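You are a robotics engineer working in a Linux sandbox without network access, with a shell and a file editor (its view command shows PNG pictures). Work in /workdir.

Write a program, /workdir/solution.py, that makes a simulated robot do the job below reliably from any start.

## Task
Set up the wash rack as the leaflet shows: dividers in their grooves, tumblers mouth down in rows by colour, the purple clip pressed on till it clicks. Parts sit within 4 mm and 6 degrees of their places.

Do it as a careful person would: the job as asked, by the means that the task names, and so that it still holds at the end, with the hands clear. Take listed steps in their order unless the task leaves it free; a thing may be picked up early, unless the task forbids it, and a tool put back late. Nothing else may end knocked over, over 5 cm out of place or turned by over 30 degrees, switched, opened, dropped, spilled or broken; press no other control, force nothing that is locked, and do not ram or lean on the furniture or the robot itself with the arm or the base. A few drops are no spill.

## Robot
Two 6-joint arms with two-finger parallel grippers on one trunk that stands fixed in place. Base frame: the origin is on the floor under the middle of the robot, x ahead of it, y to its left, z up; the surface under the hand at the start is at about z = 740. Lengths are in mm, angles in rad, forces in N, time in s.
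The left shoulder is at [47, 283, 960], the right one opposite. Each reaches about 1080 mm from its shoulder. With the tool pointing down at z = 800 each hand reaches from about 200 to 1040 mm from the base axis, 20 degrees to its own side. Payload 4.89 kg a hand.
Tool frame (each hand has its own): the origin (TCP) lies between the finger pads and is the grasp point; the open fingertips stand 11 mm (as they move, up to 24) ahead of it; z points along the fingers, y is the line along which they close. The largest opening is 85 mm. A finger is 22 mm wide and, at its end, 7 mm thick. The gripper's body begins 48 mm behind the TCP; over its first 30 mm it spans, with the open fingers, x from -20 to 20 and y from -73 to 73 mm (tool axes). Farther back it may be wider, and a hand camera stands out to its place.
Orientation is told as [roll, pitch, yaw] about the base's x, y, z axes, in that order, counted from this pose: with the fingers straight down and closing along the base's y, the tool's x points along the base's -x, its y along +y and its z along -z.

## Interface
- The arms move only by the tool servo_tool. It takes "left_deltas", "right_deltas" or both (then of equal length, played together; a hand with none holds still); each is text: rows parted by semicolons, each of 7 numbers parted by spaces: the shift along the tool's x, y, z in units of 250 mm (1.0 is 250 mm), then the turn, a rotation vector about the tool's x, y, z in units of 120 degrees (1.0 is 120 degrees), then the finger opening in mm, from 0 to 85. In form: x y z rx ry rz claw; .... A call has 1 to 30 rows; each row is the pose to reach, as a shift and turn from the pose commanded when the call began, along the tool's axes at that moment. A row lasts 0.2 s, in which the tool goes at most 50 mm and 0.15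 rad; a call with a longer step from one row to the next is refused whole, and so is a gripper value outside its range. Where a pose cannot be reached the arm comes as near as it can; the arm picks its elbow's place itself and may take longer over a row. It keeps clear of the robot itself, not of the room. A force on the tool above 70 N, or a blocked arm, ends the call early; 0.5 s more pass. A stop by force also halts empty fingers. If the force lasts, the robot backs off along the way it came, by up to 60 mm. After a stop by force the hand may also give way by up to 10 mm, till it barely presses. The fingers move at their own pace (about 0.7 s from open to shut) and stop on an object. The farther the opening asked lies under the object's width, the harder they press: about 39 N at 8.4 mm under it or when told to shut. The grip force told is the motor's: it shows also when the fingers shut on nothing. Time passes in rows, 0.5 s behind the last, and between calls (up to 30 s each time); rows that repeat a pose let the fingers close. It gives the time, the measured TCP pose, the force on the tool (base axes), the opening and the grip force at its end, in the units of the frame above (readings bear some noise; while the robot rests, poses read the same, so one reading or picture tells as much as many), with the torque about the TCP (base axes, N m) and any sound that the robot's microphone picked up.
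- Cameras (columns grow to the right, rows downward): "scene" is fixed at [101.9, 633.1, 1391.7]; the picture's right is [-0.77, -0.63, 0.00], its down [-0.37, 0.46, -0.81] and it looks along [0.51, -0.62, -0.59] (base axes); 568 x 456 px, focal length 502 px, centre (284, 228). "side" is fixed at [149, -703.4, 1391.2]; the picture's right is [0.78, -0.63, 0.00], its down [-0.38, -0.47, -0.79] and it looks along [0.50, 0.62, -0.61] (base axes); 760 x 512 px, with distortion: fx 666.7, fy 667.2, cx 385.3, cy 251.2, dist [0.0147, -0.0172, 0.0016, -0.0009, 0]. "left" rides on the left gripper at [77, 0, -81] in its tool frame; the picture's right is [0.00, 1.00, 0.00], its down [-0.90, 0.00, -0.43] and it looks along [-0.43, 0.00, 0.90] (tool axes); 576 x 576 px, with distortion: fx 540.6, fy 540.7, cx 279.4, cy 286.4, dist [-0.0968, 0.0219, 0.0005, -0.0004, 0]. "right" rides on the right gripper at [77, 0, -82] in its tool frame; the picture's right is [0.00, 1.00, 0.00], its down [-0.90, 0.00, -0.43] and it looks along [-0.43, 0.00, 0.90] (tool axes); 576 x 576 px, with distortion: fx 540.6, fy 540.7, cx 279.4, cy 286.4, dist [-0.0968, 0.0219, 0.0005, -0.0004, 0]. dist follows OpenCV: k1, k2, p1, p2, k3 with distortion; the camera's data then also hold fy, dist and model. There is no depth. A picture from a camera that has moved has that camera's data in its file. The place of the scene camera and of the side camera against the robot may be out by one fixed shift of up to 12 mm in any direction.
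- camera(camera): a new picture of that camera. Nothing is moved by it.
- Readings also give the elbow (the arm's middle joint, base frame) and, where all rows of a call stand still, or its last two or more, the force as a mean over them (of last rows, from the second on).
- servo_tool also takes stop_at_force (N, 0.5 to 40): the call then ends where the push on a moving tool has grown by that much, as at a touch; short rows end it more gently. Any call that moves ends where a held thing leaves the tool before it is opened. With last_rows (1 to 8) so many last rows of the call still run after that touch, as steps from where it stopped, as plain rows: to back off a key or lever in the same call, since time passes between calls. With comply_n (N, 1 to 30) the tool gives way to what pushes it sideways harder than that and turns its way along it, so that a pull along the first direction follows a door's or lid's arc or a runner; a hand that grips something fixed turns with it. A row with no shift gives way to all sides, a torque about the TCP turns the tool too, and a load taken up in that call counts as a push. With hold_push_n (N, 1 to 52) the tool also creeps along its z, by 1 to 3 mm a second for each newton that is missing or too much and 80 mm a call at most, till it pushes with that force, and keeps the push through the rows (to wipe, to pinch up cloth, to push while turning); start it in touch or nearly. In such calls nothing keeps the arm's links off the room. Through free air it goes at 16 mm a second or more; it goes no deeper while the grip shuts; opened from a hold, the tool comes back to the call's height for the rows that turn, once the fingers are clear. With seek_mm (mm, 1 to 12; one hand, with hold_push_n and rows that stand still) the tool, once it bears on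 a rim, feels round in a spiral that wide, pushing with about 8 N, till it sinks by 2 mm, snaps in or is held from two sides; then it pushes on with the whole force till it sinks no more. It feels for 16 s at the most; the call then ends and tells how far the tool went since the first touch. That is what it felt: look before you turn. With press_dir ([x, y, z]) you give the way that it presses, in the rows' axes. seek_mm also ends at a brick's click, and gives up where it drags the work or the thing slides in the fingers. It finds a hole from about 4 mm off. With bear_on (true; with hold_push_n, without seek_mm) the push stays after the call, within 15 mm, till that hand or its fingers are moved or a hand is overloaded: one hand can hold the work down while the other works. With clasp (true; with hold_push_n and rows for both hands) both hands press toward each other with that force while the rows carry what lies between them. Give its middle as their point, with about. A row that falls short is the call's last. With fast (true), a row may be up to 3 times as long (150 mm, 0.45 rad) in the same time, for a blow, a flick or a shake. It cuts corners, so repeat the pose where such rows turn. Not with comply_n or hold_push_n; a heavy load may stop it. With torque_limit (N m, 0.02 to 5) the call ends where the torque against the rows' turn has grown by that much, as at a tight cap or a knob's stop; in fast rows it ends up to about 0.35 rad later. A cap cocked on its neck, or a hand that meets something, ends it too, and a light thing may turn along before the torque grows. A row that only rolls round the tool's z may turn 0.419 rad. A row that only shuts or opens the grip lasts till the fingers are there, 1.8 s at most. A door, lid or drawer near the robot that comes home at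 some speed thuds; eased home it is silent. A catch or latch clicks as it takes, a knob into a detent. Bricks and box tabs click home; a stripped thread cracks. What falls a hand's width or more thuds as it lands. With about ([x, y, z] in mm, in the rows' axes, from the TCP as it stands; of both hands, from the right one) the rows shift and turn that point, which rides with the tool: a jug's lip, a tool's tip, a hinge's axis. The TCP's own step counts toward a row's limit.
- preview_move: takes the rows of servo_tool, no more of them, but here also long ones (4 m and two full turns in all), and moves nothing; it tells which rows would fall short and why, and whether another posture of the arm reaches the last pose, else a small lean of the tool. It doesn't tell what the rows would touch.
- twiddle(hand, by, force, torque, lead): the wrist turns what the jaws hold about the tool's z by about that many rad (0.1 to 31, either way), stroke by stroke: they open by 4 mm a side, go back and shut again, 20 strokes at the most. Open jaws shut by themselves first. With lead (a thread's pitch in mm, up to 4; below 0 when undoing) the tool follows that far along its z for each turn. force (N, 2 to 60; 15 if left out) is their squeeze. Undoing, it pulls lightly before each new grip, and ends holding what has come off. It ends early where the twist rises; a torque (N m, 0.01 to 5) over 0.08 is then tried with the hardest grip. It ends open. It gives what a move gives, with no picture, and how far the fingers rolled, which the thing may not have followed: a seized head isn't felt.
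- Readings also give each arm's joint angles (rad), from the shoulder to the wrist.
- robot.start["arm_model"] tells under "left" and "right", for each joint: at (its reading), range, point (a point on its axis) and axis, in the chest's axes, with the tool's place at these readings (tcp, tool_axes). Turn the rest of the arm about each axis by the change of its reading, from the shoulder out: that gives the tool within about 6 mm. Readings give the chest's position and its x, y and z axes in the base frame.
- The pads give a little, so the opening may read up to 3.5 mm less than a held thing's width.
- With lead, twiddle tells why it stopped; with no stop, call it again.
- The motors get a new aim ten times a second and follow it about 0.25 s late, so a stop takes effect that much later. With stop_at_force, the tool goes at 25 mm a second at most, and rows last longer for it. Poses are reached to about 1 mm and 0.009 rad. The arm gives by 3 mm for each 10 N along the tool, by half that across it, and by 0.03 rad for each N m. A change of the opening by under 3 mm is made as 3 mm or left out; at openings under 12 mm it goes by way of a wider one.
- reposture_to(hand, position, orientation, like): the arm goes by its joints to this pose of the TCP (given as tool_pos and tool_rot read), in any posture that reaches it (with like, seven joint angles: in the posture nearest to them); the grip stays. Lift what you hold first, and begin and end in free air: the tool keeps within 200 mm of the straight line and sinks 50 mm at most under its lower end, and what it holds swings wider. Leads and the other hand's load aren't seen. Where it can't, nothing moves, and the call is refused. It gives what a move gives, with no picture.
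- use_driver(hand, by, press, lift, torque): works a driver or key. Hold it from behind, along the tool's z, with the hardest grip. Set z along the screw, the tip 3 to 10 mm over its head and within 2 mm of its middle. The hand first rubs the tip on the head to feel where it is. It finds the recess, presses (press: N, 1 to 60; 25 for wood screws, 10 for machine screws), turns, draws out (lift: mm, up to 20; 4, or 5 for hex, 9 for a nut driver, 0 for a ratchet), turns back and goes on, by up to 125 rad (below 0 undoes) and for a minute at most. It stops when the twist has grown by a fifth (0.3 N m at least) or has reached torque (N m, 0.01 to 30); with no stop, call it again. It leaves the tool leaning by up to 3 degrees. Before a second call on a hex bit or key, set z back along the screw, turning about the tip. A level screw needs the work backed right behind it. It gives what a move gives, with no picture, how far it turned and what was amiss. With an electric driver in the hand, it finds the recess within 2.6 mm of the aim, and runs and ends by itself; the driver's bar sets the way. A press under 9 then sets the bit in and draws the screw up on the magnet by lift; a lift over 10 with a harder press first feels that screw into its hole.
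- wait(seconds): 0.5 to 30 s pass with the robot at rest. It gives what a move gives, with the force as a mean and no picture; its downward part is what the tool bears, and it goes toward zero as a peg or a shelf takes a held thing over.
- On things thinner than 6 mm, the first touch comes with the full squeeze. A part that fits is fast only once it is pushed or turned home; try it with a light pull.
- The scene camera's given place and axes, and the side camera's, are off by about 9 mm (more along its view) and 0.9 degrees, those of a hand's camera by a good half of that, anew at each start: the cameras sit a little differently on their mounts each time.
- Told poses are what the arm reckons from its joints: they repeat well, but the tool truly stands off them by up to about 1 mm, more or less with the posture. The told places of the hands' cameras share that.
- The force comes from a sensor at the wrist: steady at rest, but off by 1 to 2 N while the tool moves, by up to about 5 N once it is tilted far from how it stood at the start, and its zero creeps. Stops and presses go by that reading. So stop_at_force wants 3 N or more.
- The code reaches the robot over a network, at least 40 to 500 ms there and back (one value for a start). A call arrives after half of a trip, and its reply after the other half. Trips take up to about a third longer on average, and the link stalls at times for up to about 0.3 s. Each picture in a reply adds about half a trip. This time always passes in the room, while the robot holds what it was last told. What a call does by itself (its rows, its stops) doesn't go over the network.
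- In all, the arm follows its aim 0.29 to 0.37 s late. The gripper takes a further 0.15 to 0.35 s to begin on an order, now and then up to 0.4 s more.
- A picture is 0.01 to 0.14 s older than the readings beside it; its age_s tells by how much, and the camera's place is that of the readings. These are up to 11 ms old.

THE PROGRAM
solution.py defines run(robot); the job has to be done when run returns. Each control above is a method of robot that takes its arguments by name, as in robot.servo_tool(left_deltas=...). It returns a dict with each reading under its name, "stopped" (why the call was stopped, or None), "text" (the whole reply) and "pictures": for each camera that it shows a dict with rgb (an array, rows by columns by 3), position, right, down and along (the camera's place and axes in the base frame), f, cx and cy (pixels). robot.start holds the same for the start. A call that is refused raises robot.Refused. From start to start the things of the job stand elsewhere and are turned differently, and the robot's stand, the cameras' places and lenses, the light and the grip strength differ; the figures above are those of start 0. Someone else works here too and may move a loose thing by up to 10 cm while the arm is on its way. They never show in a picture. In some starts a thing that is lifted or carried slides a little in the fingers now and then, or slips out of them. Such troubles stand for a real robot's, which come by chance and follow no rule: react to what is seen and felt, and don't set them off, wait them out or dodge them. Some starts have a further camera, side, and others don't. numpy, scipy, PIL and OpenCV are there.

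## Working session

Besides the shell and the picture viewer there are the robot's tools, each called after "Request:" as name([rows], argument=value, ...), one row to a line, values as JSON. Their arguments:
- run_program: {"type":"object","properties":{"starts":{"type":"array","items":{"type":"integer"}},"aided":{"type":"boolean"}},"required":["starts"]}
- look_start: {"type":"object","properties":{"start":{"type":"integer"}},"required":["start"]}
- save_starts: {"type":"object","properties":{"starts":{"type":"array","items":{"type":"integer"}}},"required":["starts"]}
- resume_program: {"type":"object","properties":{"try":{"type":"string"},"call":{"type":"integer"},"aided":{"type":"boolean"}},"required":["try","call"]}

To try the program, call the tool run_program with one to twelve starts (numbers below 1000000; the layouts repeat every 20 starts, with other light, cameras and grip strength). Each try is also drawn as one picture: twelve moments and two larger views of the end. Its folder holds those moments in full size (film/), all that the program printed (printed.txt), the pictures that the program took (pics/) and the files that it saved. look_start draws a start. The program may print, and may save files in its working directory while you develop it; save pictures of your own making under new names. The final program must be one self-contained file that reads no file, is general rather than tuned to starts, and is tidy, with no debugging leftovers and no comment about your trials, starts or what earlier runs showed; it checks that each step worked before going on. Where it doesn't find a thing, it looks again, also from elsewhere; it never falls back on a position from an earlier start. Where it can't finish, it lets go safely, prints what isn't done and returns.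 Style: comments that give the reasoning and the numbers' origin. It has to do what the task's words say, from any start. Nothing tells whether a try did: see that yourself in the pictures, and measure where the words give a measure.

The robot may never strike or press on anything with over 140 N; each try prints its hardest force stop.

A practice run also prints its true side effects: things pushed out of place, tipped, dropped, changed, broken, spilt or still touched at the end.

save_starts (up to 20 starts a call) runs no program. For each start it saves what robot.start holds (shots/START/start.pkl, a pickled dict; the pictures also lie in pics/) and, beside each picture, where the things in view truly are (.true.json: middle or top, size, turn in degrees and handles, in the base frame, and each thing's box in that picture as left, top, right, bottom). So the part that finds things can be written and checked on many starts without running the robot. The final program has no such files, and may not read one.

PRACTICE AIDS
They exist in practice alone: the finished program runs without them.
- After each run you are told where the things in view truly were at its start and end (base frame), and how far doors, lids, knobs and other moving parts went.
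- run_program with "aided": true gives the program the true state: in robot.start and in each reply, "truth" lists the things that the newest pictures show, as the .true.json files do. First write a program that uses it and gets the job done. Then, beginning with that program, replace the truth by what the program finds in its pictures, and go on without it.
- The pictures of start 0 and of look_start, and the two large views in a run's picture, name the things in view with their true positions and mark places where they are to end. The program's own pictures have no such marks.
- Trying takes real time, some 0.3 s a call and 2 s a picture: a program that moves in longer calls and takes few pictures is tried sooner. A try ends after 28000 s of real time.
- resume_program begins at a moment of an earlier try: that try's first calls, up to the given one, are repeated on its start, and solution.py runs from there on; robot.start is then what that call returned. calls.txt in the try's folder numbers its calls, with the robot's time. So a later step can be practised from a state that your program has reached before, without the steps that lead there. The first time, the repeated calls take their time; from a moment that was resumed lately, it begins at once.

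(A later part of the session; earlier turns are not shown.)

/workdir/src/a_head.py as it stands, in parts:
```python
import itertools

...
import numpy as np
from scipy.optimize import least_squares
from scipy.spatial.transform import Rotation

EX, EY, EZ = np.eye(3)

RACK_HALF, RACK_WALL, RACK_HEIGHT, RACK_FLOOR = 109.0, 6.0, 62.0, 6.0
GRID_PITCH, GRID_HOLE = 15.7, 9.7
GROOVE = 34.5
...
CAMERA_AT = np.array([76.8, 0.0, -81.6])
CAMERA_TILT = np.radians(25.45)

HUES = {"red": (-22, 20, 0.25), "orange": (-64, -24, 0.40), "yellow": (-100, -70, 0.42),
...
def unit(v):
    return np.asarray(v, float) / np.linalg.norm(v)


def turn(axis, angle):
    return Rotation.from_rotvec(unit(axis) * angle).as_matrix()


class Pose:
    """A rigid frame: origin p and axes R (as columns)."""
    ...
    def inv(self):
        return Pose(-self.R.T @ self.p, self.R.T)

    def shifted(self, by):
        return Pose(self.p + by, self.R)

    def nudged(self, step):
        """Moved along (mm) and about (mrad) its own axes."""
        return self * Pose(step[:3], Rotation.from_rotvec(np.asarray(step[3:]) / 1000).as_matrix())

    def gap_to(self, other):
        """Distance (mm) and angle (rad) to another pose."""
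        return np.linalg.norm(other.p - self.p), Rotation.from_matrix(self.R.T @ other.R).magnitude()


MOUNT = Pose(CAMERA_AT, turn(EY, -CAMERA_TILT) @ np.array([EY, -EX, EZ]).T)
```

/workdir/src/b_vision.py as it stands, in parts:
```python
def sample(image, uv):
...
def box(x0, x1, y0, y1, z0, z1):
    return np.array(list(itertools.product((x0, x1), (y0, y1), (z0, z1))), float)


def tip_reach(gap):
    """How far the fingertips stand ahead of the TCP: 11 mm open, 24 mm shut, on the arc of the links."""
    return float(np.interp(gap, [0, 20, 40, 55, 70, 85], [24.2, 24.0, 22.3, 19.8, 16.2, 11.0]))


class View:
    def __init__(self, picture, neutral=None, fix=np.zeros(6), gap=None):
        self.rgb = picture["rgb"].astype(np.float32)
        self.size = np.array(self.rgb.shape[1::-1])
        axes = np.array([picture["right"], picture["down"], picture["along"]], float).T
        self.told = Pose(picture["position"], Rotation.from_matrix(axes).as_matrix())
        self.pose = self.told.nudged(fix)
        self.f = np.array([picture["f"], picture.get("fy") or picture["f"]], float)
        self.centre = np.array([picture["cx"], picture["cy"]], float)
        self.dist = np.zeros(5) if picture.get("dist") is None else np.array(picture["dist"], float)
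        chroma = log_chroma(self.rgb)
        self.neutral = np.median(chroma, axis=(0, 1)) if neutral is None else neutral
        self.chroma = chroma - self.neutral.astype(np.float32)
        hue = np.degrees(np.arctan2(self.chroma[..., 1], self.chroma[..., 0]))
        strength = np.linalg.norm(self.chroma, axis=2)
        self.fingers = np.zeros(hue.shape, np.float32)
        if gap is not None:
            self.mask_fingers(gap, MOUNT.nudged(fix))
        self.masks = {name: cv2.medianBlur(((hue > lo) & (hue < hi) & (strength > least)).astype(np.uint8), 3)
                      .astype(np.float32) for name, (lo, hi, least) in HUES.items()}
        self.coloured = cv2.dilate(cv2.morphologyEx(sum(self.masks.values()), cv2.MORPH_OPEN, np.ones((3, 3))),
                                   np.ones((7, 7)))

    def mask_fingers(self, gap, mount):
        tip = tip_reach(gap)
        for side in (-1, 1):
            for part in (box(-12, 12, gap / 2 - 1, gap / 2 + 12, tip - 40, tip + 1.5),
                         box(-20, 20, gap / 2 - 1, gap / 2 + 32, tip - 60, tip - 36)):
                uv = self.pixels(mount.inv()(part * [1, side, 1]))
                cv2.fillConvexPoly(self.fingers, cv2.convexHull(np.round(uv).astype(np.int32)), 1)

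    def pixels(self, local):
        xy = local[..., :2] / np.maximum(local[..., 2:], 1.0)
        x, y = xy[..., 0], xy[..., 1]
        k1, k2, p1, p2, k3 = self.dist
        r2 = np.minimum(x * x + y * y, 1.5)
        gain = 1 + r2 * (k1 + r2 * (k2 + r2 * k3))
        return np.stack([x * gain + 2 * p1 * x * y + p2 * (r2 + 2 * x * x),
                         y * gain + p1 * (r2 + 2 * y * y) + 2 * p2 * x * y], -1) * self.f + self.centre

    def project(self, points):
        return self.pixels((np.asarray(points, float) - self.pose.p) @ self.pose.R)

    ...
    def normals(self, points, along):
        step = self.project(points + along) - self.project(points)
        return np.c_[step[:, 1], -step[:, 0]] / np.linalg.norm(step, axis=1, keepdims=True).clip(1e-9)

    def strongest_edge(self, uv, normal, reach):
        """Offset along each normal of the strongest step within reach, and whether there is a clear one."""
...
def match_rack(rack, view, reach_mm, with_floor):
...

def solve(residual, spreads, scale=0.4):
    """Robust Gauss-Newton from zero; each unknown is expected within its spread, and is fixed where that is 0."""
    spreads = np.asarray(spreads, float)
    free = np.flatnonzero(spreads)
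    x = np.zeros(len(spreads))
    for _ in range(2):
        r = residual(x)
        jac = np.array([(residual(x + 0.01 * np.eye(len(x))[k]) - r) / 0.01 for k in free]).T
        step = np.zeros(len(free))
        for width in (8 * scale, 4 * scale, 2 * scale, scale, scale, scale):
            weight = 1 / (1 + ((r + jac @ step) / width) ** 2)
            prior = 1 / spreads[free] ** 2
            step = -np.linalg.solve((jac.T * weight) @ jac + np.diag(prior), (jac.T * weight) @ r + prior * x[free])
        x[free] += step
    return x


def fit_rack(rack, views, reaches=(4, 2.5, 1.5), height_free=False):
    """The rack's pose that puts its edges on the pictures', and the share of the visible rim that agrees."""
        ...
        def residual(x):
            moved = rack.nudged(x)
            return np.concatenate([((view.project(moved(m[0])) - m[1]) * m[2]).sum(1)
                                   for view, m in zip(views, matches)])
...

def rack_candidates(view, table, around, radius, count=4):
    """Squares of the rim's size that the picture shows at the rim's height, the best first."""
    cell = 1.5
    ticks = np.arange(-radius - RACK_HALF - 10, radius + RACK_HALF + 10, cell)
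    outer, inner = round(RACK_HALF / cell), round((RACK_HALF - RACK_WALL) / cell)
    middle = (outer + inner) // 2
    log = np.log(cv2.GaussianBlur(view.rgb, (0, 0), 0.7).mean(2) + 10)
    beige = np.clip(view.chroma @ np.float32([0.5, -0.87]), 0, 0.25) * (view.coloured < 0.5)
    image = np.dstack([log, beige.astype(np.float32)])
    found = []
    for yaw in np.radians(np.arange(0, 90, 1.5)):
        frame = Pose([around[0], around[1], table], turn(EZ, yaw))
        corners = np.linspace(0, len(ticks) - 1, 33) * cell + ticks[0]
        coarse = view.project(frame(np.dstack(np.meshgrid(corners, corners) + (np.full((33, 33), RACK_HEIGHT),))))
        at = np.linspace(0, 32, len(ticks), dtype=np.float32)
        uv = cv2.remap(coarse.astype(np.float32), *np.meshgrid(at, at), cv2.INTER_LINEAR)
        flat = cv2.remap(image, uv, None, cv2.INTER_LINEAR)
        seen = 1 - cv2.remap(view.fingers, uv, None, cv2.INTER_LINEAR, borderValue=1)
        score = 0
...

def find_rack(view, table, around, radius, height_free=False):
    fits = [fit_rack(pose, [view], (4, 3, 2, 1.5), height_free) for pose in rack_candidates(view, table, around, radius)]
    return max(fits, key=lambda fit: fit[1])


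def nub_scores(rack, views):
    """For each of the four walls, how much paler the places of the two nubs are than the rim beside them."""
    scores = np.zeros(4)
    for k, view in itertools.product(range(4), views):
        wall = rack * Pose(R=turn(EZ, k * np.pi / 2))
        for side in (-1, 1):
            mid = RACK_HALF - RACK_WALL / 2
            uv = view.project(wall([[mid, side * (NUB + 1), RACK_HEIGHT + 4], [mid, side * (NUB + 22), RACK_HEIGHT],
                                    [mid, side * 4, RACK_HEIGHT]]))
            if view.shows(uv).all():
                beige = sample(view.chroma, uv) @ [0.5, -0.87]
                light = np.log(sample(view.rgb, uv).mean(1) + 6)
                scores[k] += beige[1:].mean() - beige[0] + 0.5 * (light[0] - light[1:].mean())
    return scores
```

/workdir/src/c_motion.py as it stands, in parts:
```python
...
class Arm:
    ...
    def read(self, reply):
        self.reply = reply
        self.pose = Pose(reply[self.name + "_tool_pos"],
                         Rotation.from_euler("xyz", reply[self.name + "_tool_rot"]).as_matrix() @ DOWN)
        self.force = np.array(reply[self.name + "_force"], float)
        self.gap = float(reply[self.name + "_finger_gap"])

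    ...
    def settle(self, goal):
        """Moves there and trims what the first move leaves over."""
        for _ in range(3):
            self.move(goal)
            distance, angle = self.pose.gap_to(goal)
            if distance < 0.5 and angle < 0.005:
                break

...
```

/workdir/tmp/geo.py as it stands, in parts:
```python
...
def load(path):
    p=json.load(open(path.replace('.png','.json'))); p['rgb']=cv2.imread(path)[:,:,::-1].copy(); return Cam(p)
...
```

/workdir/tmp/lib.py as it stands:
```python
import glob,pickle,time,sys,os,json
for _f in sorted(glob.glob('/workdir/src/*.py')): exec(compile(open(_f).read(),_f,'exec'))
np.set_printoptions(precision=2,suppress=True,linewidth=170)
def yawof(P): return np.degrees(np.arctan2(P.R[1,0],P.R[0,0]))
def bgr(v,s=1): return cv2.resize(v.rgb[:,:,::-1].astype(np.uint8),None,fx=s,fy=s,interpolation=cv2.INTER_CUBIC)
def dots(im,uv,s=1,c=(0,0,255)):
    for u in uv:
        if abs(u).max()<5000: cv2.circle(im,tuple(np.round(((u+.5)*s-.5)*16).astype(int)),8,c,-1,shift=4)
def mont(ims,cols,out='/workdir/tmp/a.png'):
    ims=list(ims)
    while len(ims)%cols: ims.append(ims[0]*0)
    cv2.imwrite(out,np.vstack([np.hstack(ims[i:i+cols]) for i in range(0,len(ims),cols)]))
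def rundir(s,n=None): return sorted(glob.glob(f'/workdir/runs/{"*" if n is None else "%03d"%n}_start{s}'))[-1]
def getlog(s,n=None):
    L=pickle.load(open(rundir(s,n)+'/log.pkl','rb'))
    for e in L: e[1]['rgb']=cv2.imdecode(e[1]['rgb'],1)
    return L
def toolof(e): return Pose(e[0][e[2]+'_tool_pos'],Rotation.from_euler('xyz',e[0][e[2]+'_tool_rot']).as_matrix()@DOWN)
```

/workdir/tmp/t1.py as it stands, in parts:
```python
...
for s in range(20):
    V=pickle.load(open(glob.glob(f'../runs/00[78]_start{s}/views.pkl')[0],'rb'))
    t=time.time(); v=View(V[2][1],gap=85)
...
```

```bash
cd /workdir/tmp; sed -n 7,14p ../runs/009_start6/trace.txt | cut -c1-220; cat > t2.py <<'E'
from lib import *
def calib(views,rack,dims=False):
    fix=np.zeros(6)
    for v in views: v.pose=v.told
    # each view alone first
    own=[find_rack(v,rack.p[2],rack.p,20,True) for v in views]
    own=[(min([r*Pose(R=turn(EZ,k*np.pi/2)) for k in range(4)],key=lambda c:c.gap_to(rack)[1]),q) for r,q in own]
    M=[match_rack(r,v,2,True) if q>.4 else match_rack(r.shifted([900,0,0]),v,2,True) for (r,q),v in zip(own,views)]
    d=np.zeros(3)
    for it in range(3):
        def res(x):
            o=[]
            for v,m in zip(views,M):
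                v.pose=v.told.nudged(fix+x[6:12]); P=m[0].copy(); e=d+x[12:]
                P[~m[3],2]+=e[0]; P[~m[3],:2]*=1+e[1]/100; P[m[3],:2]*=1+e[2]/100
                o.append(((v.project(rack.nudged(x[:6])(P))-m[1])*m[2]).sum(1))
            return np.concatenate(o)
        x=solve(res,[50,50,50,0,0,100,5,5,5,10,10,10]+[3*dims]*3,1 if it==0 else .4); r=res(x); fix=fix+x[6:12]; rack=rack.nudged(x[:6]); d=d+x[12:]
        M=[match_rack(rack,v,1.5,True) for v in views]
    return rack,fix,np.median(abs(r)),d,[round(q,2) for _,q in own]
if __name__=='__main__':
  out={}
  for s in [0,2,3,5,6,9,10,13,15,16]:
    L=getlog(s,9); r0,q=find_rack(View(L[1][1],gap=85),735,(700,20),200,True)
    for h,ids in (('left',range(2,10)),('right',range(10,18))):
        vs=[View(L[i][1],gap=85) for i in ids]
        r,f,e,d,qs=calib(vs,r0,True); out[s,h]=(r.p,r.R,f)
        print(s,h[0],r.p,round(yawof(r),2),f,round(e,2),d,min(qs),nub_scores(r,vs))
        for v,i in zip(vs,ids): v.told=toolof(L[i])*MOUNT
        r,f,e,d,qs=calib(vs,r0,True); print('   ',r.p,round(yawof(r),2),f,round(e,2))
  pickle.dump(out,open('cal.pkl','wb'))
E
time python3 t2.py
```

```text
7 PIC 2 left
   # (np.float64(87.80603980945307), np.float64(-0.0011770608984168717), np.float64(-0.2728229367474596)) [0.272, 0.728, 0.0, 0.939, 1.665, 1.571, 0.0]
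8 14.1 servo l [810.8, 3.5, 980.7] [0.003, -0.002, 1.127] F [-0.4, 0.3, 0.3] gap 85.0 0.0  
9 PIC 3 left
   # (np.float64(23.32055256307001), np.float64(1.4775302620557296), np.float64(-0.35052408226945125)) [0.351, 1.002, 0.0, 0.482, 1.482, 1.573, 1.478]
10 16.9 servo l [849.5, 41.9, 889.8] [-0.002, 0.005, 2.03] F [-0.1, -0.7, 0.3] gap 85.0 0.0  
11 PIC 4 left
   # (np.float64(34.216768690855815), np.float64(2.3224330255664123), np.float64(-0.2924224500847685)) [0.293, 1.072, 0.0, 0.583, 1.658, 1.569, 2.321]
0 l [629.68  17.21 726.94] 33.52 [ 21.93 -16.41  -8.5  -43.96 -66.97  79.83] 1.34 [0.   0.48 0.5 ] 0.41 [-0.22 -0.33 -0.04  0.24]
    [629.43  19.   735.49] 32.96 [ 15.1   -1.42  -2.42  -9.5  -54.15  87.49] 0.56
0 r [629.32  19.   721.49] 40.72 [ -8.18  -4.94  -6.24  -4.27  19.83 -32.9 ] 0.74 [-1.12  2.12  0.53] 0.42 [1.41 0.65 0.89 1.45]
    [629.43  18.7  720.43] 38.24 [-4.51 -1.46  9.5  -2.86  9.93  7.5 ] 0.25
2 l [655.33 -55.28 716.94] 81.06 [ -3.21 -12.3    4.68  -0.62  21.63 -49.77] 1.1 [-0.87  2.88  1.81] 0.2 [0.85 0.03 1.83 3.49]
    [655.02 -57.03 765.34] 83.1 [ -2.45   8.85 -30.72  -2.67  20.98 -85.73] 1.24
2 r [652.8  -53.84 727.12] 80.64 [ -3.73 -21.78  -3.92 -53.05  17.18 -31.03] 1.27 [-0.05 -0.02  0.01] 0.23 [-0.8   0.07 -0.15 -0.42]
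    [652.56 -53.73 730.16] 76.47 [  6.05 -13.7    2.94 -37.59 -10.46  34.06] 1.23
3 l [758.5   47.55 740.31] 31.34 [ 14.06  -2.86 -22.59 -12.36 -39.15  86.67] 0.73 [-0.24  2.48 -0.03] 0.52 [3.05 1.12 1.21 2.31]
    [759.93  48.05 750.5 ] 36.24 [ -1.01   5.36 -22.65  -0.1    2.58  10.09] 0.28
3 r [760.6   49.34 771.38] 36.97 [ -3.69  -2.97 -42.76 -19.74   9.19  -7.65] 1.06 [ 1.5  -0.85 -0.46] 0.51 [1.57 1.82 0.75 1.3 ]
    [760.36  48.58 775.03] 37.1 [ -3.56  -1.4  -45.41 -20.     8.67  -9.  ] 1.11
5 l [650.65  96.24 748.38] 34.67 [ 11.82  -8.14 -11.93 -52.63 -29.66 101.16] 1.06 [-0.13  0.7   0.55] 0.5 [ 0.82  1.55 -0.16  1.12]
    [654.62 100.45 772.89] 41.69 [ -9.23  21.35 -35.2   -6.27  26.8   -5.43] 1.1
5 r [654.98  98.34 729.15] 41.28 [-3.94 -1.23  6.77 -0.53  1.21 -5.45] 0.18 [-1.37  0.46 -0.5 ] 0.35 [0.39 0.9  0.31 3.48]
    [654.96  99.14 728.51] 41.17 [-4.15  0.13  3.81 -5.34  1.96 -2.75] 0.32
6 l [836.43  72.47 783.29] 20.95 [-11.05   4.94 -49.19 -39.05  40.34 -82.47] 1.24 [0.18 0.04 0.53] 0.41 [ 0.79  2.31 -0.35 -0.13]
    [838.6   69.37 753.08] 19.4 [ -0.28 -11.1  -27.86 -44.8   12.06 -54.8 ] 1.25
6 r [840.21  71.19 721.57] 12.81 [ 10.37 -12.81  -5.75 -15.72 -21.01  45.02] 0.73 [-3.5   3.42  0.24] 0.12 [ 0.28  1.58  1.01 -0.04]
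    [836.35  67.82 742.8 ] 9.97 [  9.23  -9.5  -22.36 -22.65 -23.8   93.11] 0.75
9 l [736.62 -81.21 749.73] 9.57 [ -9.43   5.18 -10.52  -5.65  24.97 -81.01] 0.85 [ 1.7  -0.54 -1.47] 0.16 [0.23 1.21 2.51 0.25]
    [737.23 -78.31 770.21] 9.22 [ -4.73  -2.96 -42.21 -50.57   9.14 -83.58] 1.19
9 r [735.16 -78.97 732.52] 4.05 [ -7.77 -13.72  -2.52 -21.81   7.96   9.67] 1.08 [ 1.75 -0.71 -0.25] 0.67 [0.92 2.53 3.9  1.44]
    [736.08 -79.13 729.33] 4.3 [ -7.88 -14.39   0.11 -19.92   8.39   4.72] 1.09
10 l [793.97  26.12 739.94] 72.84 [-10.51 -19.48  -9.83 -65.24  26.42 -56.87] 1.28 [0.01 0.14 0.17] 0.42 [1.33 0.08 0.37 1.82]
    [795.1   27.08 745.76] 71.83 [ -6.09 -19.81 -11.5  -73.37  16.18 -43.93] 1.29
10 r [791.19  25.81 738.75] 70.51 [ -1.61 -10.34  -4.18 -22.69   0.39 -22.15] 0.9 [ 1.    0.75 -0.03] 0.17 [2.43 2.68 0.88 2.52]
    [790.93  23.63 771.18] 66.38 [  7.5    3.66 -35.62 -20.59 -21.61  44.3 ] 1.11
13 l [701.32 -79.99 761.73] 59.24 [ -3.85  14.38 -20.01 -11.52   4.44   5.73] 0.19 [-0.36  0.46  0.17] 0.53 [3.64 0.44 0.56 0.86]
    [702.12 -80.64 733.36] 59.16 [ -3.85   2.02   4.89 -12.61   4.2    7.41] 0.18
13 r [703.84 -79.07 734.27] 58.89 [-2.37  1.76  0.74 -3.32  3.34  0.8 ] 0.34 [ 5.67 -1.7  -1.72] 0.11 [3.38 1.21 0.9  1.43]
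    [703.5  -79.29 741.88] 58.93 [-1.92  5.38 -8.86  0.31  2.33 -0.45] 0.27
15 l [646.59 -87.5  720.58] 76.4 [-2.14 -9.75 10.79 -1.93  6.17 -0.46] 0.23 [-0.3   0.34 -0.02] 0.45 [-1.43  3.46 -0.01  0.94]
    [646.83 -86.68 750.64] 76.45 [ -2.4    2.93 -16.53  -3.6    6.74  -0.99] 0.23
15 r [646.35 -85.48 744.64] 76.45 [  3.01   8.27 -10.66   1.43  -5.81  -9.38] 0.18 [-0.35  0.23 -0.13] 0.15 [-1.78  3.47  0.67  1.16]
    [643.15 -87.96 742.26] 68.9 [ 16.12  10.04  -6.88   1.84 -54.72 112.32] 0.62
16 l [691.36 151.49 741.43] 4.69 [ -0.19   7.96 -10.26  -4.02  -7.92  -5.59] 0.26 [-0.25  0.35  0.01] 0.22 [0.51 0.36 0.5  3.72]
    [691.54 152.36 753.19] 4.65 [  0.02  12.08 -20.68  -4.84  -7.64  -6.55] 0.3
16 r [694.35 153.03 758.82] 5.94 [ -6.19  -3.6  -34.92 -36.78  22.1  -17.44] 1.28 [-0.41  0.36  0.76] 0.44 [0.21 0.19 0.56 0.06]
    [694.14 154.95 746.05] 9.65 [ -8.3   -9.59 -28.09 -36.51  26.35 -84.92] 1.26
real	0m52.348s
user	0m53.270s
sys	0m0.452s
```

```bash
cd /workdir/tmp; cat > t2.py <<'E'
from lib import *
def own_fit(v,rack):
    best=None
    for dz in (-10,-5,0,5,10):
        for c in rack_candidates(v,rack.p[2]+dz,rack.p,22,2):
            r=c
            for reach in (2.5,2,1.5,1.2):
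                m=match_rack(r,v,reach,reach<2.4)
                f=lambda x:((v.project(r.nudged(x)(m[0]))-m[1])*m[2]).sum(1)
                x=solve(f,[10,10,10,10,10,50]); e=f(x); r=r.nudged(x)
            q=(abs(e[m[3]])<.7).sum()/m[4]+(abs(e[~m[3]])<.7).mean()
            if best is None or q>best[1]: best=(r,q)
    r=min([best[0]*Pose(R=turn(EZ,k*np.pi/2)) for k in range(4)],key=lambda c:c.gap_to(rack)[1])
    return r,best[1]
def calib(views,rack,own,dims=False):
    fix=np.zeros(6); C=box(-100,100,-100,100,6,62)
    obs=[v.project(r(C)) for v,(r,q) in zip(views,own)]
    def res0(x):
        return np.concatenate([(v.pixels((v.told.nudged(x[6:]).inv()*rack.nudged([*x[:3],0,0,x[5]]))(C))-o).ravel() for v,o in zip(views,obs)]+[x[6:9]/5,x[9:]/10,x[3:5]])
    x=least_squares(res0,np.zeros(12),loss='soft_l1').x; fix=x[6:]; rack=rack.nudged([*x[:3],0,0,x[5]])
    d=np.zeros(3)
    for it in range(3):
        for v in views: v.pose=v.told.nudged(fix)
        M=[match_rack(rack,v,2 if it==0 else 1.5,True) for v in views]
        def res(x):
            o=[]
            for v,m in zip(views,M):
                v.pose=v.told.nudged(fix+x[6:12]); P=m[0].copy(); e=d+x[12:]
                P[~m[3],2]+=e[0]; P[~m[3],:2]*=1+e[1]/100; P[m[3],:2]*=1+e[2]/100
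                o.append(((v.project(rack.nudged(x[:6])(P))-m[1])*m[2]).sum(1))
            return np.concatenate(o)
        x=solve(res,[50,50,50,0,0,100,5,5,5,10,10,10]+[3*dims]*3); r=res(x); fix=fix+x[6:12]; rack=rack.nudged(x[:6]); d=d+x[12:]
    return rack,fix,np.median(abs(r)),d
if __name__=='__main__':
  out={}
  for s in [0,2,3,5,6,9,10,13,15,16]:
    L=getlog(s,9); r0,q=find_rack(View(L[1][1],gap=85),735,(700,20),200,True)
    for h,ids in (('left',range(2,10)),('right',range(10,18))):
        vs=[View(L[i][1],gap=85) for i in ids]; own=[own_fit(v,r0) for v in vs]
        r,f,e,d=calib(vs,r0,own,True); out[s,h]=(r.p,r.R,f,[(o.p,o.R,q) for o,q in own])
        print(s,h[0],r.p,round(yawof(r),2),f,round(e,2),d,round(min(q for _,q in own),2),nub_scores(r,vs))
        for v,i,k in zip(vs,ids,range(9)):
            t=toolof(L[i])*MOUNT; own[k]=(t*v.told.inv()*own[k][0],1); v.told=v.pose=t
        r,f,e,d=calib(vs,r0,own,True); print('   ',r.p,round(yawof(r),2),f,round(e,2))
  pickle.dump(out,open('cal.pkl','wb'))
E
time python3 t2.py
```

```text
0 l [628.03  20.15 727.2 ] 20.54 [  44.06    3.07   14.23    4.4  -146.06  283.46] 0.35 [-0.82  0.39 -0.11] 1.41 [0.31 2.12 1.25 2.22]
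    [629.28  19.34 726.11] 21.21 [  42.73   -0.28   13.73   -4.54 -138.37  273.68] 0.5
0 r [629.41  19.29 754.01] 38.78 [ -3.92  11.76 -16.77   0.29   8.3   -1.96] 0.16 [-0.17  0.09 -0.14] 0.89 [0.11 0.66 0.48 3.61]
    [629.51  18.72 732.13] 38.84 [-4.36  2.21  2.77  0.37  9.64 -3.47] 0.22
2 l [654.35 -54.65 728.2 ] 78.5 [ 2.86 -3.57  8.61  9.68  5.66 -8.74] 0.25 [-0.48  0.44 -0.02] 0.62 [-1.33  0.61 -0.15  3.58]
    [654.88 -55.34 745.57] 79.95 [ -1.17   0.5  -11.2    2.2   17.15 -30.87] 0.79
2 r [655.39 -55.9  733.75] 72.77 [ 18.   -26.22  -2.88 -70.85 -41.96  98.22] 1.29 [ 0.49 -0.14 -0.19] 0.76 [1.02 1.7  0.95 1.47]
    [654.95 -55.57 755.07] 73.66 [ 15.53 -17.86 -22.05 -73.7  -36.08  85.88] 1.33
3 l [758.56  47.69 709.03] 30.0 [ 16.05 -13.57  12.41  -3.78 -46.17 107.92] 0.41 [-1.25  1.38  0.83] 1.16 [3.01 0.04 0.16 0.68]
    [759.93  47.15 724.1 ] 30.71 [ 14.5   -9.38   1.08  -9.13 -40.44  96.53] 0.61
3 r [760.74  49.21 740.15] 36.82 [-0.32 -2.2   0.64 11.57  0.28 -7.4 ] 0.17 [-0.25  0.27 -0.04] 0.99 [2.93 0.37 0.16 0.33]
    [760.64  48.61 743.29] 36.69 [-0.13 -0.68 -2.5  12.06 -0.24 -4.62] 0.15
5 l [655.98  97.2  964.37] 26.79 [  36.63  101.32 -195.94  -24.46 -107.97  222.24] 0.58 [0.35 0.35 0.59] 1.06 [0.46 1.08 0.27 2.86]
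    [654.84  96.91 986.98] 25.15 [  39.75  116.73 -216.17  -11.05 -121.46  248.72] 0.36
5 r [654.94  98.36 731.56] 41.44 [-3.92  0.36  3.8   0.05  1.38 -8.36] 0.19 [-0.31  0.37  0.05] 0.93 [0.3  0.77 0.19 3.57]
    [655.09  99.21 744.46] 41.45 [-4.07  5.73 -7.48 -1.21  1.56 -7.68] 0.18
6 l [837.74  69.57 680.74] 37.14 [ -53.83  -20.09   54.9    -9.92  165.03 -330.39] 0.58 [0.44 2.02 0.85] 0.87 [-0.27  1.87  1.04  0.81]
    [837.96  68.33 682.67] 36.93 [ -51.74  -19.67   56.72  -10.51  160.24 -326.71] 0.61
6 r [838.84  69.21 737.8 ] 15.92 [  1.48  -7.46 -11.78  -5.49  -1.16  -6.52] 0.22 [-0.33  0.36  0.05] 1.33 [0.55 3.11 0.23 0.14]
    [837.77  69.29 738.38] 15.68 [  2.13  -7.74 -11.34  -7.82  -3.55  -1.69] 0.23
9 l [737.44 -74.72 811.9 ] 14.12 [ -19.84   12.4   -71.58  -55.72   53.65 -157.75] 1.12 [ 1.37 -0.59  0.  ] 0.87 [ 1.12 -0.51  2.66  2.04]
    [737.35 -73.63 812.63] 14.36 [ -20.28   13.09  -73.01  -54.91   54.89 -161.7 ] 1.15
9 r [738.46 -79.09 787.42] 6.46 [ -4.52   1.98 -49.61 -45.45  -2.84 -30.  ] 1.17 [ 0.74 -0.05  0.03] 0.96 [1.07 2.15 1.34 0.77]
    [739.57 -79.34 787.05] 6.27 [ -5.57   2.63 -49.18 -43.76   0.13 -27.13] 1.21
10 l [790.51  25.06 737.77] 68.61 [ 1.39 -1.13  9.84 -8.08 -7.89  6.3 ] 0.19 [-0.32  0.32  0.07] 0.84 [-0.24  0.67  0.18  4.01]
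    [791.43  26.11 733.43] 68.71 [ 1.68 -3.09 13.42 -8.35 -8.83  3.6 ] 0.19
10 r [797.14  28.28 696.24] 67.47 [  2.97 -37.18  37.69 -47.62  -9.83  27.93] 0.99 [-0.06  1.37  0.69] 0.59 [-0.29 -0.24  0.1   1.7 ]
    [797.99  28.29 698.09] 69.49 [  0.91 -35.93  35.58 -45.26  -3.9   -5.67] 0.85
13 l [701.33 -79.99 761.66] 59.24 [ -3.85  14.35 -19.94 -11.52   4.44   5.72] 0.19 [-0.36  0.46  0.17] 1.47 [3.64 0.44 0.56 0.86]
    [702.12 -80.64 733.14] 59.16 [ -3.85   1.93   5.09 -12.61   4.2    7.43] 0.18
13 r [704.17 -79.06 731.9 ] 58.97 [-2.12 -0.23  3.21  2.12  2.58 -1.26] 0.21 [-0.15  0.33  0.1 ] 0.6 [3.17 0.94 0.62 1.14]
    [703.6  -79.34 736.51] 58.81 [-1.91  1.28 -1.1   0.41  2.16  1.48] 0.27
15 l [646.59 -87.5  720.07] 76.4 [-2.14 -9.97 11.27 -1.92  6.16 -0.43] 0.23 [-0.29  0.34 -0.03] 1.25 [-1.43  3.46 -0.01  0.94]
    [646.83 -86.68 749.76] 76.44 [ -2.38   2.56 -15.74  -3.6    6.69  -0.91] 0.23
15 r [646.35 -85.48 743.45] 76.44 [ 3.02  7.76 -9.58  1.44 -5.85 -9.26] 0.19 [-0.35  0.22 -0.14] 0.8 [-1.78  3.47  0.67  1.16]
    [646.63 -86.07 759.15] 76.26 [  3.    14.   -23.81  -0.35  -6.3   -5.62] 0.21
16 l [691.36 151.49 741.64] 4.69 [ -0.19   8.05 -10.44  -4.01  -7.92  -5.5 ] 0.25 [-0.26  0.34  0.01] 1.2 [0.51 0.35 0.5  3.73]
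    [691.54 152.36 753.48] 4.64 [  0.02  12.2  -20.95  -4.84  -7.64  -6.53] 0.3
16 r [691.69 150.06 738.7 ] -4.59 [ 22.28  -2.23   5.53 -15.43 -61.57 145.99] 0.7 [ 1.56 -1.19 -1.09] 0.83 [ 0.53 -0.89  1.44  3.15]
    [692.09 149.62 736.29] -4.29 [ 22.08  -3.28   8.48 -16.07 -60.71 139.  ] 0.71
real	1m51.799s
user	1m52.667s
sys	0m0.456s
```

```bash
cd /workdir/tmp; cat > t3.py <<'E'
from lib import *
V=pickle.load(open('../runs/005_start0/views.pkl','rb'))
x=np.load('x0.npy'); he=x[6:12]; fix=np.r_[he[:3],-he[3:]]
v=View(V[18][1],fix=fix); m=MOUNT.nudged(fix); v.pose=m
ims=[]
for side,x0 in ((-1,0),(1,446)):
    im=cv2.resize(v.rgb[350:576,x0:x0+130,::-1],None,fx=4,fy=4,interpolation=cv2.INTER_CUBIC); im=(255*(im.clip(0,255)/255)**.5).astype(np.uint8)
    t=np.linspace(0,1,40)[:,None]
    for a,b in (((11,42.5,11),(11,42.5,-26)),((-11,42.5,11),(-11,42.5,-26)),((11,42.5,11),(-11,42.5,11)),((11,42.5,11),(11,50,11)),((11,50,11),(11,50,-26))):
        dots(im,v.project((np.array(a)*(1-t)+np.array(b)*t)*[1,side,1])-[x0,350],4)
    ims.append(im)
mont(ims,2)
E
python3 t3.py
```

```text
(no output)
```

View /workdir/tmp/a.png

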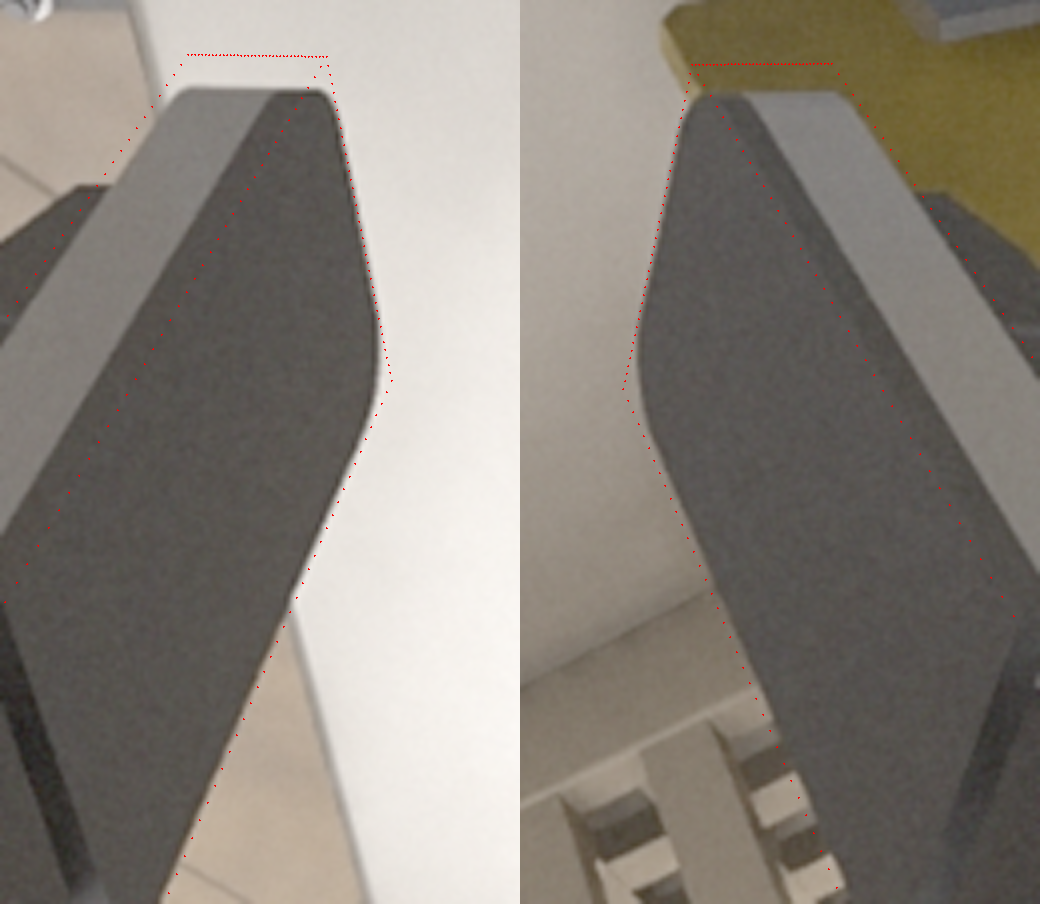

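```bash
cd /workdir; python3 - <<'E'
s=open('src/b_vision.py').read()
s=s.replace('''def solve(residual, spreads, scale=0.4):''','''def solve(residual, spreads, scale=0.4, worth=1.0):''')
s=s.replace("weight = 1 / (1 + ((r + jac @ step) / width) ** 2)","weight = worth / (1 + ((r + jac @ step) / width) ** 2)")
s=s.replace("for width in (8 * scale, 4 * scale, 2 * scale, scale, scale, scale):","for width in np.array([16, 8, 4, 2, 1, 1, 1]) * scale:")
s=s.replace("def rack_candidates(view, table, around, radius, count=4):","def rack_candidates(view, table, around, radius, yaws=np.radians(np.arange(0, 90, 1.5)), count=4):")
s=s.replace("for yaw in np.radians(np.arange(0, 90, 1.5)):","for yaw in yaws:")
open('src/b_vision.py','w').write(s)
E
cat > tmp/t4.py <<'E'
from lib import *
# finger edges: start, end (y>0 finger)
def finger_edges(d=np.zeros(4)):
    E=[((-11,42.7+d[0],-12),(-11,42.7+d[0],5)),((-6,42.7+d[1],11),(6,42.7+d[1],11)),((9.7+d[2],44,9.7),(9.7+d[2],48.5,9.7)),((11,44.1+d[3],-12),(11,44.1+d[3],5))]
    P=np.vstack([np.linspace(a,b,10) for a,b in E]); A=np.repeat([unit(np.subtract(b,a)) for a,b in E],10,0)
    return np.vstack([P*[1,-1,1],P]),np.vstack([A*[1,-1,1],A])
def finger_match(views,d=np.zeros(4)):
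    import copy
    v=copy.copy(views[0]); v.rgb=np.mean([w.rgb for w in views],0); v.pose=MOUNT
    P,A=finger_edges(d); uv=v.project(P); n=v.normals(P,A)
    g=np.log(v.rgb.mean(2)+10); sh=np.dstack(np.meshgrid(*[np.arange(-60,61.)]*2)).reshape(-1,2)
    found=[]
    for k in (0,1):
        i=np.arange(30)+40*k; mid=uv[40*k:40*k+40].mean(0); out=n[i]*np.sign(((uv[i]-mid)*n[i]).sum(1))[:,None]
        p=uv[i]+sh[:,None]; sc=np.minimum(sample(g,p+1.5*out)-sample(g,p-1.5*out),.4).mean(1)
        found.append(uv[40*k:40*k+40]+sh[sc.argmax()])
    found=np.vstack(found); fix=np.zeros(6)
    for reach in (None,4,2):
        if reach:
            v.pose=MOUNT.nudged(fix); uv=v.project(P); o,ok=v.strongest_edge(uv,n,reach); found=uv+n*o[:,None]
        else: ok=np.ones(80,bool)
        f=lambda x:((v.pixels(MOUNT.nudged(x).inv()(P))-found)*n).sum(1)[ok]
        fix=solve(f,[4,4,4,7,7,7],.4 if reach else 3,.5)
    return fix,found,n,ok,f(fix)
if __name__=='__main__':
  D=[];F=[]
  for s in range(20):
    V=pickle.load(open(glob.glob(f'../runs/00[78]_start{s}/views.pkl')[0],'rb'))
    for vs in ([View(V[0][1])],[View(V[1][1]),View(V[2][1])]):
        fix,found,n,ok,r=finger_match(vs); R=np.full(80,np.nan); R[ok]=r; D.append(np.nanmedian(R.reshape(8,10),1)); F.append(fix)
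        if s<8 or ok.sum()<70 or np.median(abs(r))>.5: print(s,fix,ok.sum(),D[-1])
  print(np.mean(F,0),np.std(F,0),np.nanmedian(D,0),np.nanstd(D,0))
E
cd tmp; python3 t4.py 2>&1 | grep -v Warn
```

```text
0 [-2.91  5.17 -3.96 -1.08  0.45  1.97] 79 [ 0.12  0.18 -0.06 -0.38  0.01 -0.47  0.11  0.85]
0 [-0.96  3.59  0.82  0.08 -2.3  -3.57] 80 [ 0.02  0.91 -0.17 -0.49 -0.09 -0.16  0.11  0.32]
1 [ 0.68 -6.68  2.19  3.17  1.03 -3.82] 77 [-0.18  0.25 -0.11 -0.18 -0.02 -0.87  0.15  0.39]
1 [-0.32 -2.25 -6.4   0.23  1.22 -6.34] 80 [-0.    0.15 -0.02 -0.13 -0.02 -0.52  0.31  0.85]
2 [0.99 4.47 8.27 0.71 2.03 3.19] 78 [-0.02  0.22 -0.17 -0.75 -0.04 -0.25  0.04  0.78]
2 [ 3.43  0.41 -0.77  1.92  2.35 -7.49] 78 [-0.2   0.63 -0.05 -0.02  0.12 -0.68  0.38  0.31]
3 [ 0.29 -3.37  1.59  2.82 -1.77  1.57] 77 [-0.02  0.78 -0.27 -0.32 -0.43 -0.01 -0.4   0.28]
3 [ -0.9    0.33 -11.53  -0.29   1.14   5.41] 74 [ 0.27  0.25 -0.78 -0.33 -0.09 -0.83  0.04  0.43]
4 [ 2.27 -3.01 -0.82  2.25  1.22  2.38] 79 [ 0.04  0.52 -0.24 -0.5  -0.08 -0.24  0.55  0.5 ]
4 [ 2.03 -2.99 -1.95  1.98  0.77  0.34] 78 [ 0.09  0.34 -0.61 -0.6   0.   -0.49  0.33  0.31]
5 [-3.62  3.73 -3.1  -0.05 -1.84 -4.87] 79 [ 0.03  0.33 -0.03 -0.23 -0.01 -0.68  0.23  0.29]
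5 [ 1.43  5.69  3.77 -0.65  0.84 -3.63] 80 [ 0.06  0.24 -0.09 -0.53  0.03 -0.45  0.19  0.75]
6 [  1.63  -5.93 -12.72   0.67  -1.6   -1.99] 79 [ 0.02  0.54 -0.24 -0.08 -0.33 -0.03 -0.53  0.09]
6 [2.53 0.37 4.39 2.34 2.6  3.15] 79 [-0.14  0.59 -0.41 -0.14  0.04 -0.78  0.17  0.28]
7 [ 6.25 -4.59  5.08  2.83  1.94 -0.43] 67 [-0.19  0.4  -0.3  -0.59 -0.89  0.01 -0.2   0.19]
7 [-1.   -2.69 11.85  3.27 -0.11  1.53] 73 [ 0.01  0.4  -0.28 -0.76 -0.08 -0.22  1.34  0.78]
11 [-5.27  1.47 -1.28  0.88 -2.9   5.53] 66 [-0.1   0.46 -0.62 -0.14 -1.05 -0.32 -0.43  0.28]
[-0.02 -0.07  0.19  1.16  0.31  0.23] [2.54 3.66 6.26 1.48 2.03 4.76] [ 0.01  0.4  -0.2  -0.38 -0.02 -0.45  0.19  0.38] [0.1  0.2  0.22 0.27 0.23 0.27 0.33 0.25]
```

```bash
cd /workdir; python3 - <<'E'
s=open('src/b_vision.py').read()
s=s.replace('''        self.fingers = np.zeros(hue.shape, np.float32)
        if gap is not None:
            self.mask_fingers(gap, MOUNT.nudged(fix))
''','''        self.gap = gap
        self.correct(fix)
''')
s=s.replace('''        self.pose = self.told.nudged(fix)
        self.f =''','''        self.f =''')
a=s.index('    def mask_fingers'); b=s.index('    def pixels')
s=s[:a]+'''    def correct(self, fix):
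        """Applies the camera's mounting error, and blanks out the fingers as they appear from there."""
        self.pose = self.told.nudged(fix)
        self.tool = self.told * MOUNT.inv()
        self.fingers = np.zeros(self.rgb.shape[:2], np.float32)
        if self.gap is not None:
            inner, tip = self.gap / 2, tip_reach(self.gap)
            for side, part in itertools.product((-1, 1), (box(-11.5, 11.5, inner - 0.5, inner + 9, tip - 40, tip + 0.5),
                                                          box(-11.5, 11.5, inner, inner + 14, tip - 40, tip - 6),
                                                          box(-20, 20, inner, inner + 32, tip - 60, tip - 38))):
                uv = self.project(self.tool(part * [1, side, 1]))
                cv2.fillConvexPoly(self.fingers, cv2.convexHull(np.round(uv).astype(np.int32)), 1)

'''+s[b:]
a=s.index('def find_rack'); b=s.index('def nub_scores')
s=s[:a]+'''def find_rack(view, table, around, radius, height_free=False):
    fits = [fit_rack(pose, [view], (3, 2, 1.5, 1.2), height_free) for pose in rack_candidates(view, table, around, radius)]
    return max(fits, key=lambda fit: fit[1])


def facing_like(rack, known):
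    """The rack's rim looks the same every quarter turn: takes the turn nearest to a known pose."""
    return min((rack * Pose(R=turn(EZ, k * np.pi / 2)) for k in range(4)), key=lambda pose: pose.gap_to(known)[1])


def match_fingers(views):
    """Finds four edges of each open finger; gives their misfit as a function of the camera's mounting error."""
    edges = [((-11, 42.7, -12), (-11, 42.7, 5)), ((-6, 42.8, 11), (6, 42.8, 11)),
             ((9.7, 44, 9.7), (9.7, 48.5, 9.7)), ((11, 44.1, -12), (11, 44.1, 5))]
    points = np.vstack([np.linspace(a, b, 10) * [1, side, 1] for side in (-1, 1) for a, b in edges])
    along = np.repeat([unit(np.subtract(b, a)) * [1, side, 1] for side in (-1, 1) for a, b in edges], 10, 0)
    view = copy.copy(views[0])
    view.rgb, view.pose = np.mean([each.rgb for each in views], 0), MOUNT
    normal, found = view.normals(points, along), view.project(points)
    log = np.log(view.rgb.mean(2) + 10)
    shifts = np.dstack(np.meshgrid(*[np.arange(-70.0, 71)] * 2)).reshape(-1, 1, 2)
    for finger in (slice(0, 40), slice(40, 80)):
        outline, across = found[finger][:30], normal[finger][:30]
        outward = 1.5 * across * np.sign(((outline - found[finger].mean(0)) * across).sum(1, keepdims=True))
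        contrast = sample(log, outline + shifts + outward) - sample(log, outline + shifts - outward)
        found[finger] += shifts[np.minimum(contrast, 0.4).mean(1).argmax()]
    clear = np.ones(len(points), bool)

    def misfit(fix):
        return ((view.pixels(MOUNT.nudged(fix).inv()(points)) - found) * normal).sum(1)[clear]
    fix = solve(misfit, MOUNT_SPREAD, 3, 0.5)
    for reach in (4, 2):
        view.pose = MOUNT.nudged(fix)
        offset, clear = view.strongest_edge(view.project(points), normal, reach)
        found = view.project(points) + normal * offset[:, None]
        fix = solve(misfit, MOUNT_SPREAD, 0.4, 0.5)
    return fix, misfit


def calibrate(views, rack):
    """Mounting error of a hand camera and the rack's pose, from views of the rack at several yaws."""
    fix, finger_misfit = match_fingers(views)
    matches = []
    for view in views:
        view.correct(fix)
        own, agree = find_rack(view, rack.p[2], rack.p, 20, True)
        if agree > 0.55:
            matches.append((view, match_rack(facing_like(own, rack), view, 1.5, True)))
    if len(matches) < 3:
        return None
    for _ in range(3):
        def misfit(x):
            moved = rack.nudged(x[6:])
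            return np.concatenate([finger_misfit(x[:6])] + [
                ((view.pixels((view.told.nudged(x[:6]).inv() * moved)(m[0])) - m[1]) * m[2]).sum(1) for view, m in matches])
        worth = np.concatenate([np.full(len(finger_misfit(fix)), 0.5)] + [np.where(m[3], 0.2, 0.1) for _, m in matches])
        x = solve(misfit, np.r_[MOUNT_SPREAD, 30, 30, 30, 0, 0, 100], 0.4, worth)
        error = np.median(np.abs(misfit(x)))
        fix, rack = x[:6], rack.nudged(x[6:])
        for view in views:
            view.correct(fix)
        matches = [(view, match_rack(rack, view, 1.5, True)) for view, _ in matches]
    return (fix, rack, error) if error < 0.6 else None


'''+s[b:]
s=s.replace("    for _ in range(2):\n        r = residual(x)","    for _ in range(3):\n        r = residual(x)")
open('src/b_vision.py','w').write(s)
s=open('src/a_head.py').read()
s=s.replace("import itertools","import copy\nimport itertools").replace("from scipy.optimize import least_squares\n","").replace("GRID_PITCH, GRID_HOLE = 15.7, 9.7","GRID_PITCH, GRID_HOLE = 15.75, 9.7").replace("109.0, 6.0, 62.0, 6.0","109.0, 6.0, 62.0, 5.7")
s=s.replace("CAMERA_TILT = np.radians(25.45)","CAMERA_TILT = np.radians(25.45)\nMOUNT_SPREAD = np.array([4, 4, 7, 8, 8, 8.0])")
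open('src/a_head.py','w').write(s)
E
cat > tmp/t5.py <<'E'
from lib import *
out={}
for s in [0,2,3,5,6,9,10,13,15,16]:
    L=getlog(s,9); v=View(L[1][1],gap=85); v.correct(match_fingers([v])[0]); r0,q=find_rack(v,738,(700,20),200,True); print(s,r0.p,round(q,2))
    for h,ids in (('left',range(2,10)),('right',range(10,18))):
        vs=[View(L[i][1],gap=85) for i in ids]
        for sub in (range(8),(0,1,5,3)):
            t=time.time(); c=calibrate([vs[k] for k in sub],r0)
            if c is None: print('   fail'); continue
            f,r,e=c; print('  ',h[0],r.p,round(yawof(r),2),f,round(e,2),round(time.time()-t,1),end='')
            if len(sub)==8: out[s,h]=(f,r.p,r.R)
        for v,i in zip(vs,ids): v.told=toolof(L[i])*MOUNT
        f,r,e=calibrate(vs,r0); print('  reading:',round(e,2))
pickle.dump(out,open('cal.pkl','wb'))
E
cd tmp; python3 t5.py 2>&1 | grep -v Warn
```

```text
0 [628.35  21.76 739.66] 0.8
   l [628.16  19.53 739.94] 38.62 [-0.04  3.56  0.74  0.39 -9.16 -1.53] 0.17 1.2   l [628.25  19.58 739.86] 38.64 [-0.11  3.55  0.76  0.25 -8.72 -1.83] 0.17 0.6  reading: 0.24
   r [629.38  19.26 739.48] 38.67 [-4.02  5.28 -3.99 -0.28  8.5   0.03] 0.18 1.2   r [629.29  19.3  738.92] 38.61 [-3.89  5.38 -3.74  0.56  8.32  1.19] 0.13 0.6  reading: 0.21
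2 [655.59 -55.68 741.36] 0.66
   l [654.38 -54.67 738.86] 78.46 [ 3.04  1.2  -0.92  9.77  5.26 -8.26] 0.23 1.2   l [654.27 -54.62 738.84] 78.51 [ 2.98  1.25 -0.91 10.1   5.31 -8.99] 0.25 0.7  reading: 0.34
   r [653.67 -55.17 739.7 ] 78.45 [ 0.95  4.29  8.6  -1.26  2.86  3.91] 0.15 1.2   r [653.61 -55.17 739.78] 78.5 [ 0.83  4.28  8.46 -1.17  3.34  2.98] 0.11 0.6  reading: 0.21
3 [758.5   47.09 737.92] 0.97
   l [758.49  48.15 738.92] 36.38 [ -1.05   0.57 -12.11   0.46   3.09   7.51] 0.15 1.2   l [758.59  48.15 738.92] 36.34 [ -0.97   0.29 -12.01  -0.45   2.71   8.29] 0.13 0.7  reading: 0.29
   r [759.22  46.56 740.15] 36.44 [ 0.18 -3.92  2.14 -1.36 -2.37 -1.62] 0.45 1.2   fail
  reading: 0.18
5 [652.9   98.83 737.35] 0.86
   l [655.61 100.13 739.45] 41.34 [  0.77   4.7    4.28 -10.25   5.86  -5.03] 0.21 1.2   l [655.77 100.18 739.42] 41.41 [  0.6    4.75   4.31 -10.27   6.86  -6.09] 0.16 0.6  reading: 0.22
   r [654.87  98.32 739.24] 41.31 [-4.11  3.71 -2.99  0.2   1.8  -5.87] 0.18 1.2   r [654.92  98.33 739.13] 41.28 [-4.06  3.75 -2.98  0.19  1.56 -5.48] 0.15 0.6  reading: 0.18
6 [837.81  69.71 738.99] 0.87
   l [836.84  70.07 738.34] 15.82 [2.37 0.77 4.17 6.19 4.43 4.34] 0.23 1.2   l [836.75  70.09 738.18] 15.87 [2.32 0.8  4.25 6.68 4.54 3.58] 0.22 0.6  reading: 0.28
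   r [838.21  67.59 738.8 ] 15.84 [  2.31  -8.37 -11.3  -19.07  -8.82  -4.53] 0.44 1.2   r [837.02  65.21 739.27] 15.49 [  3.29  -7.83 -11.29 -14.76 -15.51  -2.16] 0.32 0.6  reading: 0.22
9 [732.92 -83.29 737.78] 0.94
   l [735.49 -80.84 739.55] 4.81 [-4.66 -1.27  2.55 -7.8   6.56 -3.07] 0.15 1.2   l [735.42 -80.74 739.15] 4.78 [-4.6  -1.1   2.81 -6.71  6.51 -2.47] 0.11 0.7  reading: 0.21
   r [735.57 -79.48 738.04] 4.79 [-4.45 -0.93  6.63  2.14 -1.   -4.86] 0.19 1.2   r [735.73 -79.53 738.38] 4.68 [-4.26 -1.    6.58  1.1  -1.57 -2.95] 0.17 0.6  reading: 0.23
10 [788.04  27.   737.78] 0.74
   l [790.52  25.07 739.29] 68.75 [ 1.36 -0.43  8.55 -7.96 -7.74  3.96] 0.19 1.3   l [790.57  25.1  738.96] 68.82 [ 1.22 -0.38  8.67 -7.56 -7.15  2.77] 0.19 0.8  reading: 0.19
   r [791.11  25.7  739.32] 68.63 [-0.63 -2.81  2.61  2.92 -1.4   8.42] 0.17 1.6   r [791.    25.66 738.91] 68.77 [-0.87 -2.75  2.65  3.98 -0.55  6.18] 0.19 0.8  reading: 0.2
13 [698.43 -80.81 737.74] 0.91
   l [701.28 -79.99 739.8 ] 59.15 [ -3.84   5.11   0.18 -10.99   4.38   7.19] 0.23 1.5   l [701.2  -80.03 739.68] 58.99 [ -3.48   5.12   0.17 -10.68   3.05   9.92] 0.18 0.7  reading: 0.19
   r [704.18 -79.08 740.55] 58.85 [-1.85  3.04 -4.41  0.81  1.88  0.46] 0.22 1.3   r [704.13 -79.08 740.6 ] 58.9 [-1.93  3.01 -4.45  0.67  2.27 -0.09] 0.2 0.7  reading: 0.29
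15 [645.49 -88.67 738.66] 0.83
   l [646.58 -87.51 738.63] 76.36 [-2.18 -2.04 -5.47 -2.19  6.28  0.39] 0.23 1.3   l [646.52 -87.5  738.66] 76.34 [-2.16 -2.02 -5.46 -2.08  6.37  0.74] 0.19 0.7  reading: 0.23
   r [646.33 -85.55 738.96] 76.31 [ 3.17  5.67 -5.97  0.93 -6.37 -7.3 ] 0.19 1.4   r [646.15 -85.53 738.97] 76.35 [ 3.05  5.65 -6.03  1.04 -5.85 -8.1 ] 0.15 0.7  reading: 0.2
16 [683.97 152.11 737.97] 0.77
   l [691.36 151.47 738.21] 4.74 [-0.06  6.03 -7.36 -5.77 -8.27 -6.63] 0.3 1.3   l [691.31 151.46 738.96] 4.85 [-0.09  5.83 -7.87 -7.26 -8.22 -8.29] 0.28 0.7  reading: 0.33
   r [692.65 152.17 739.12] 4.94 [ 1.59  1.56 -0.16  3.37  1.43 -6.23] 0.27 1.3   r [692.76 152.   739.05] 4.77 [ 1.97  1.51  0.01  3.08 -0.08 -3.4 ] 0.18 0.7  reading: 0.3
```

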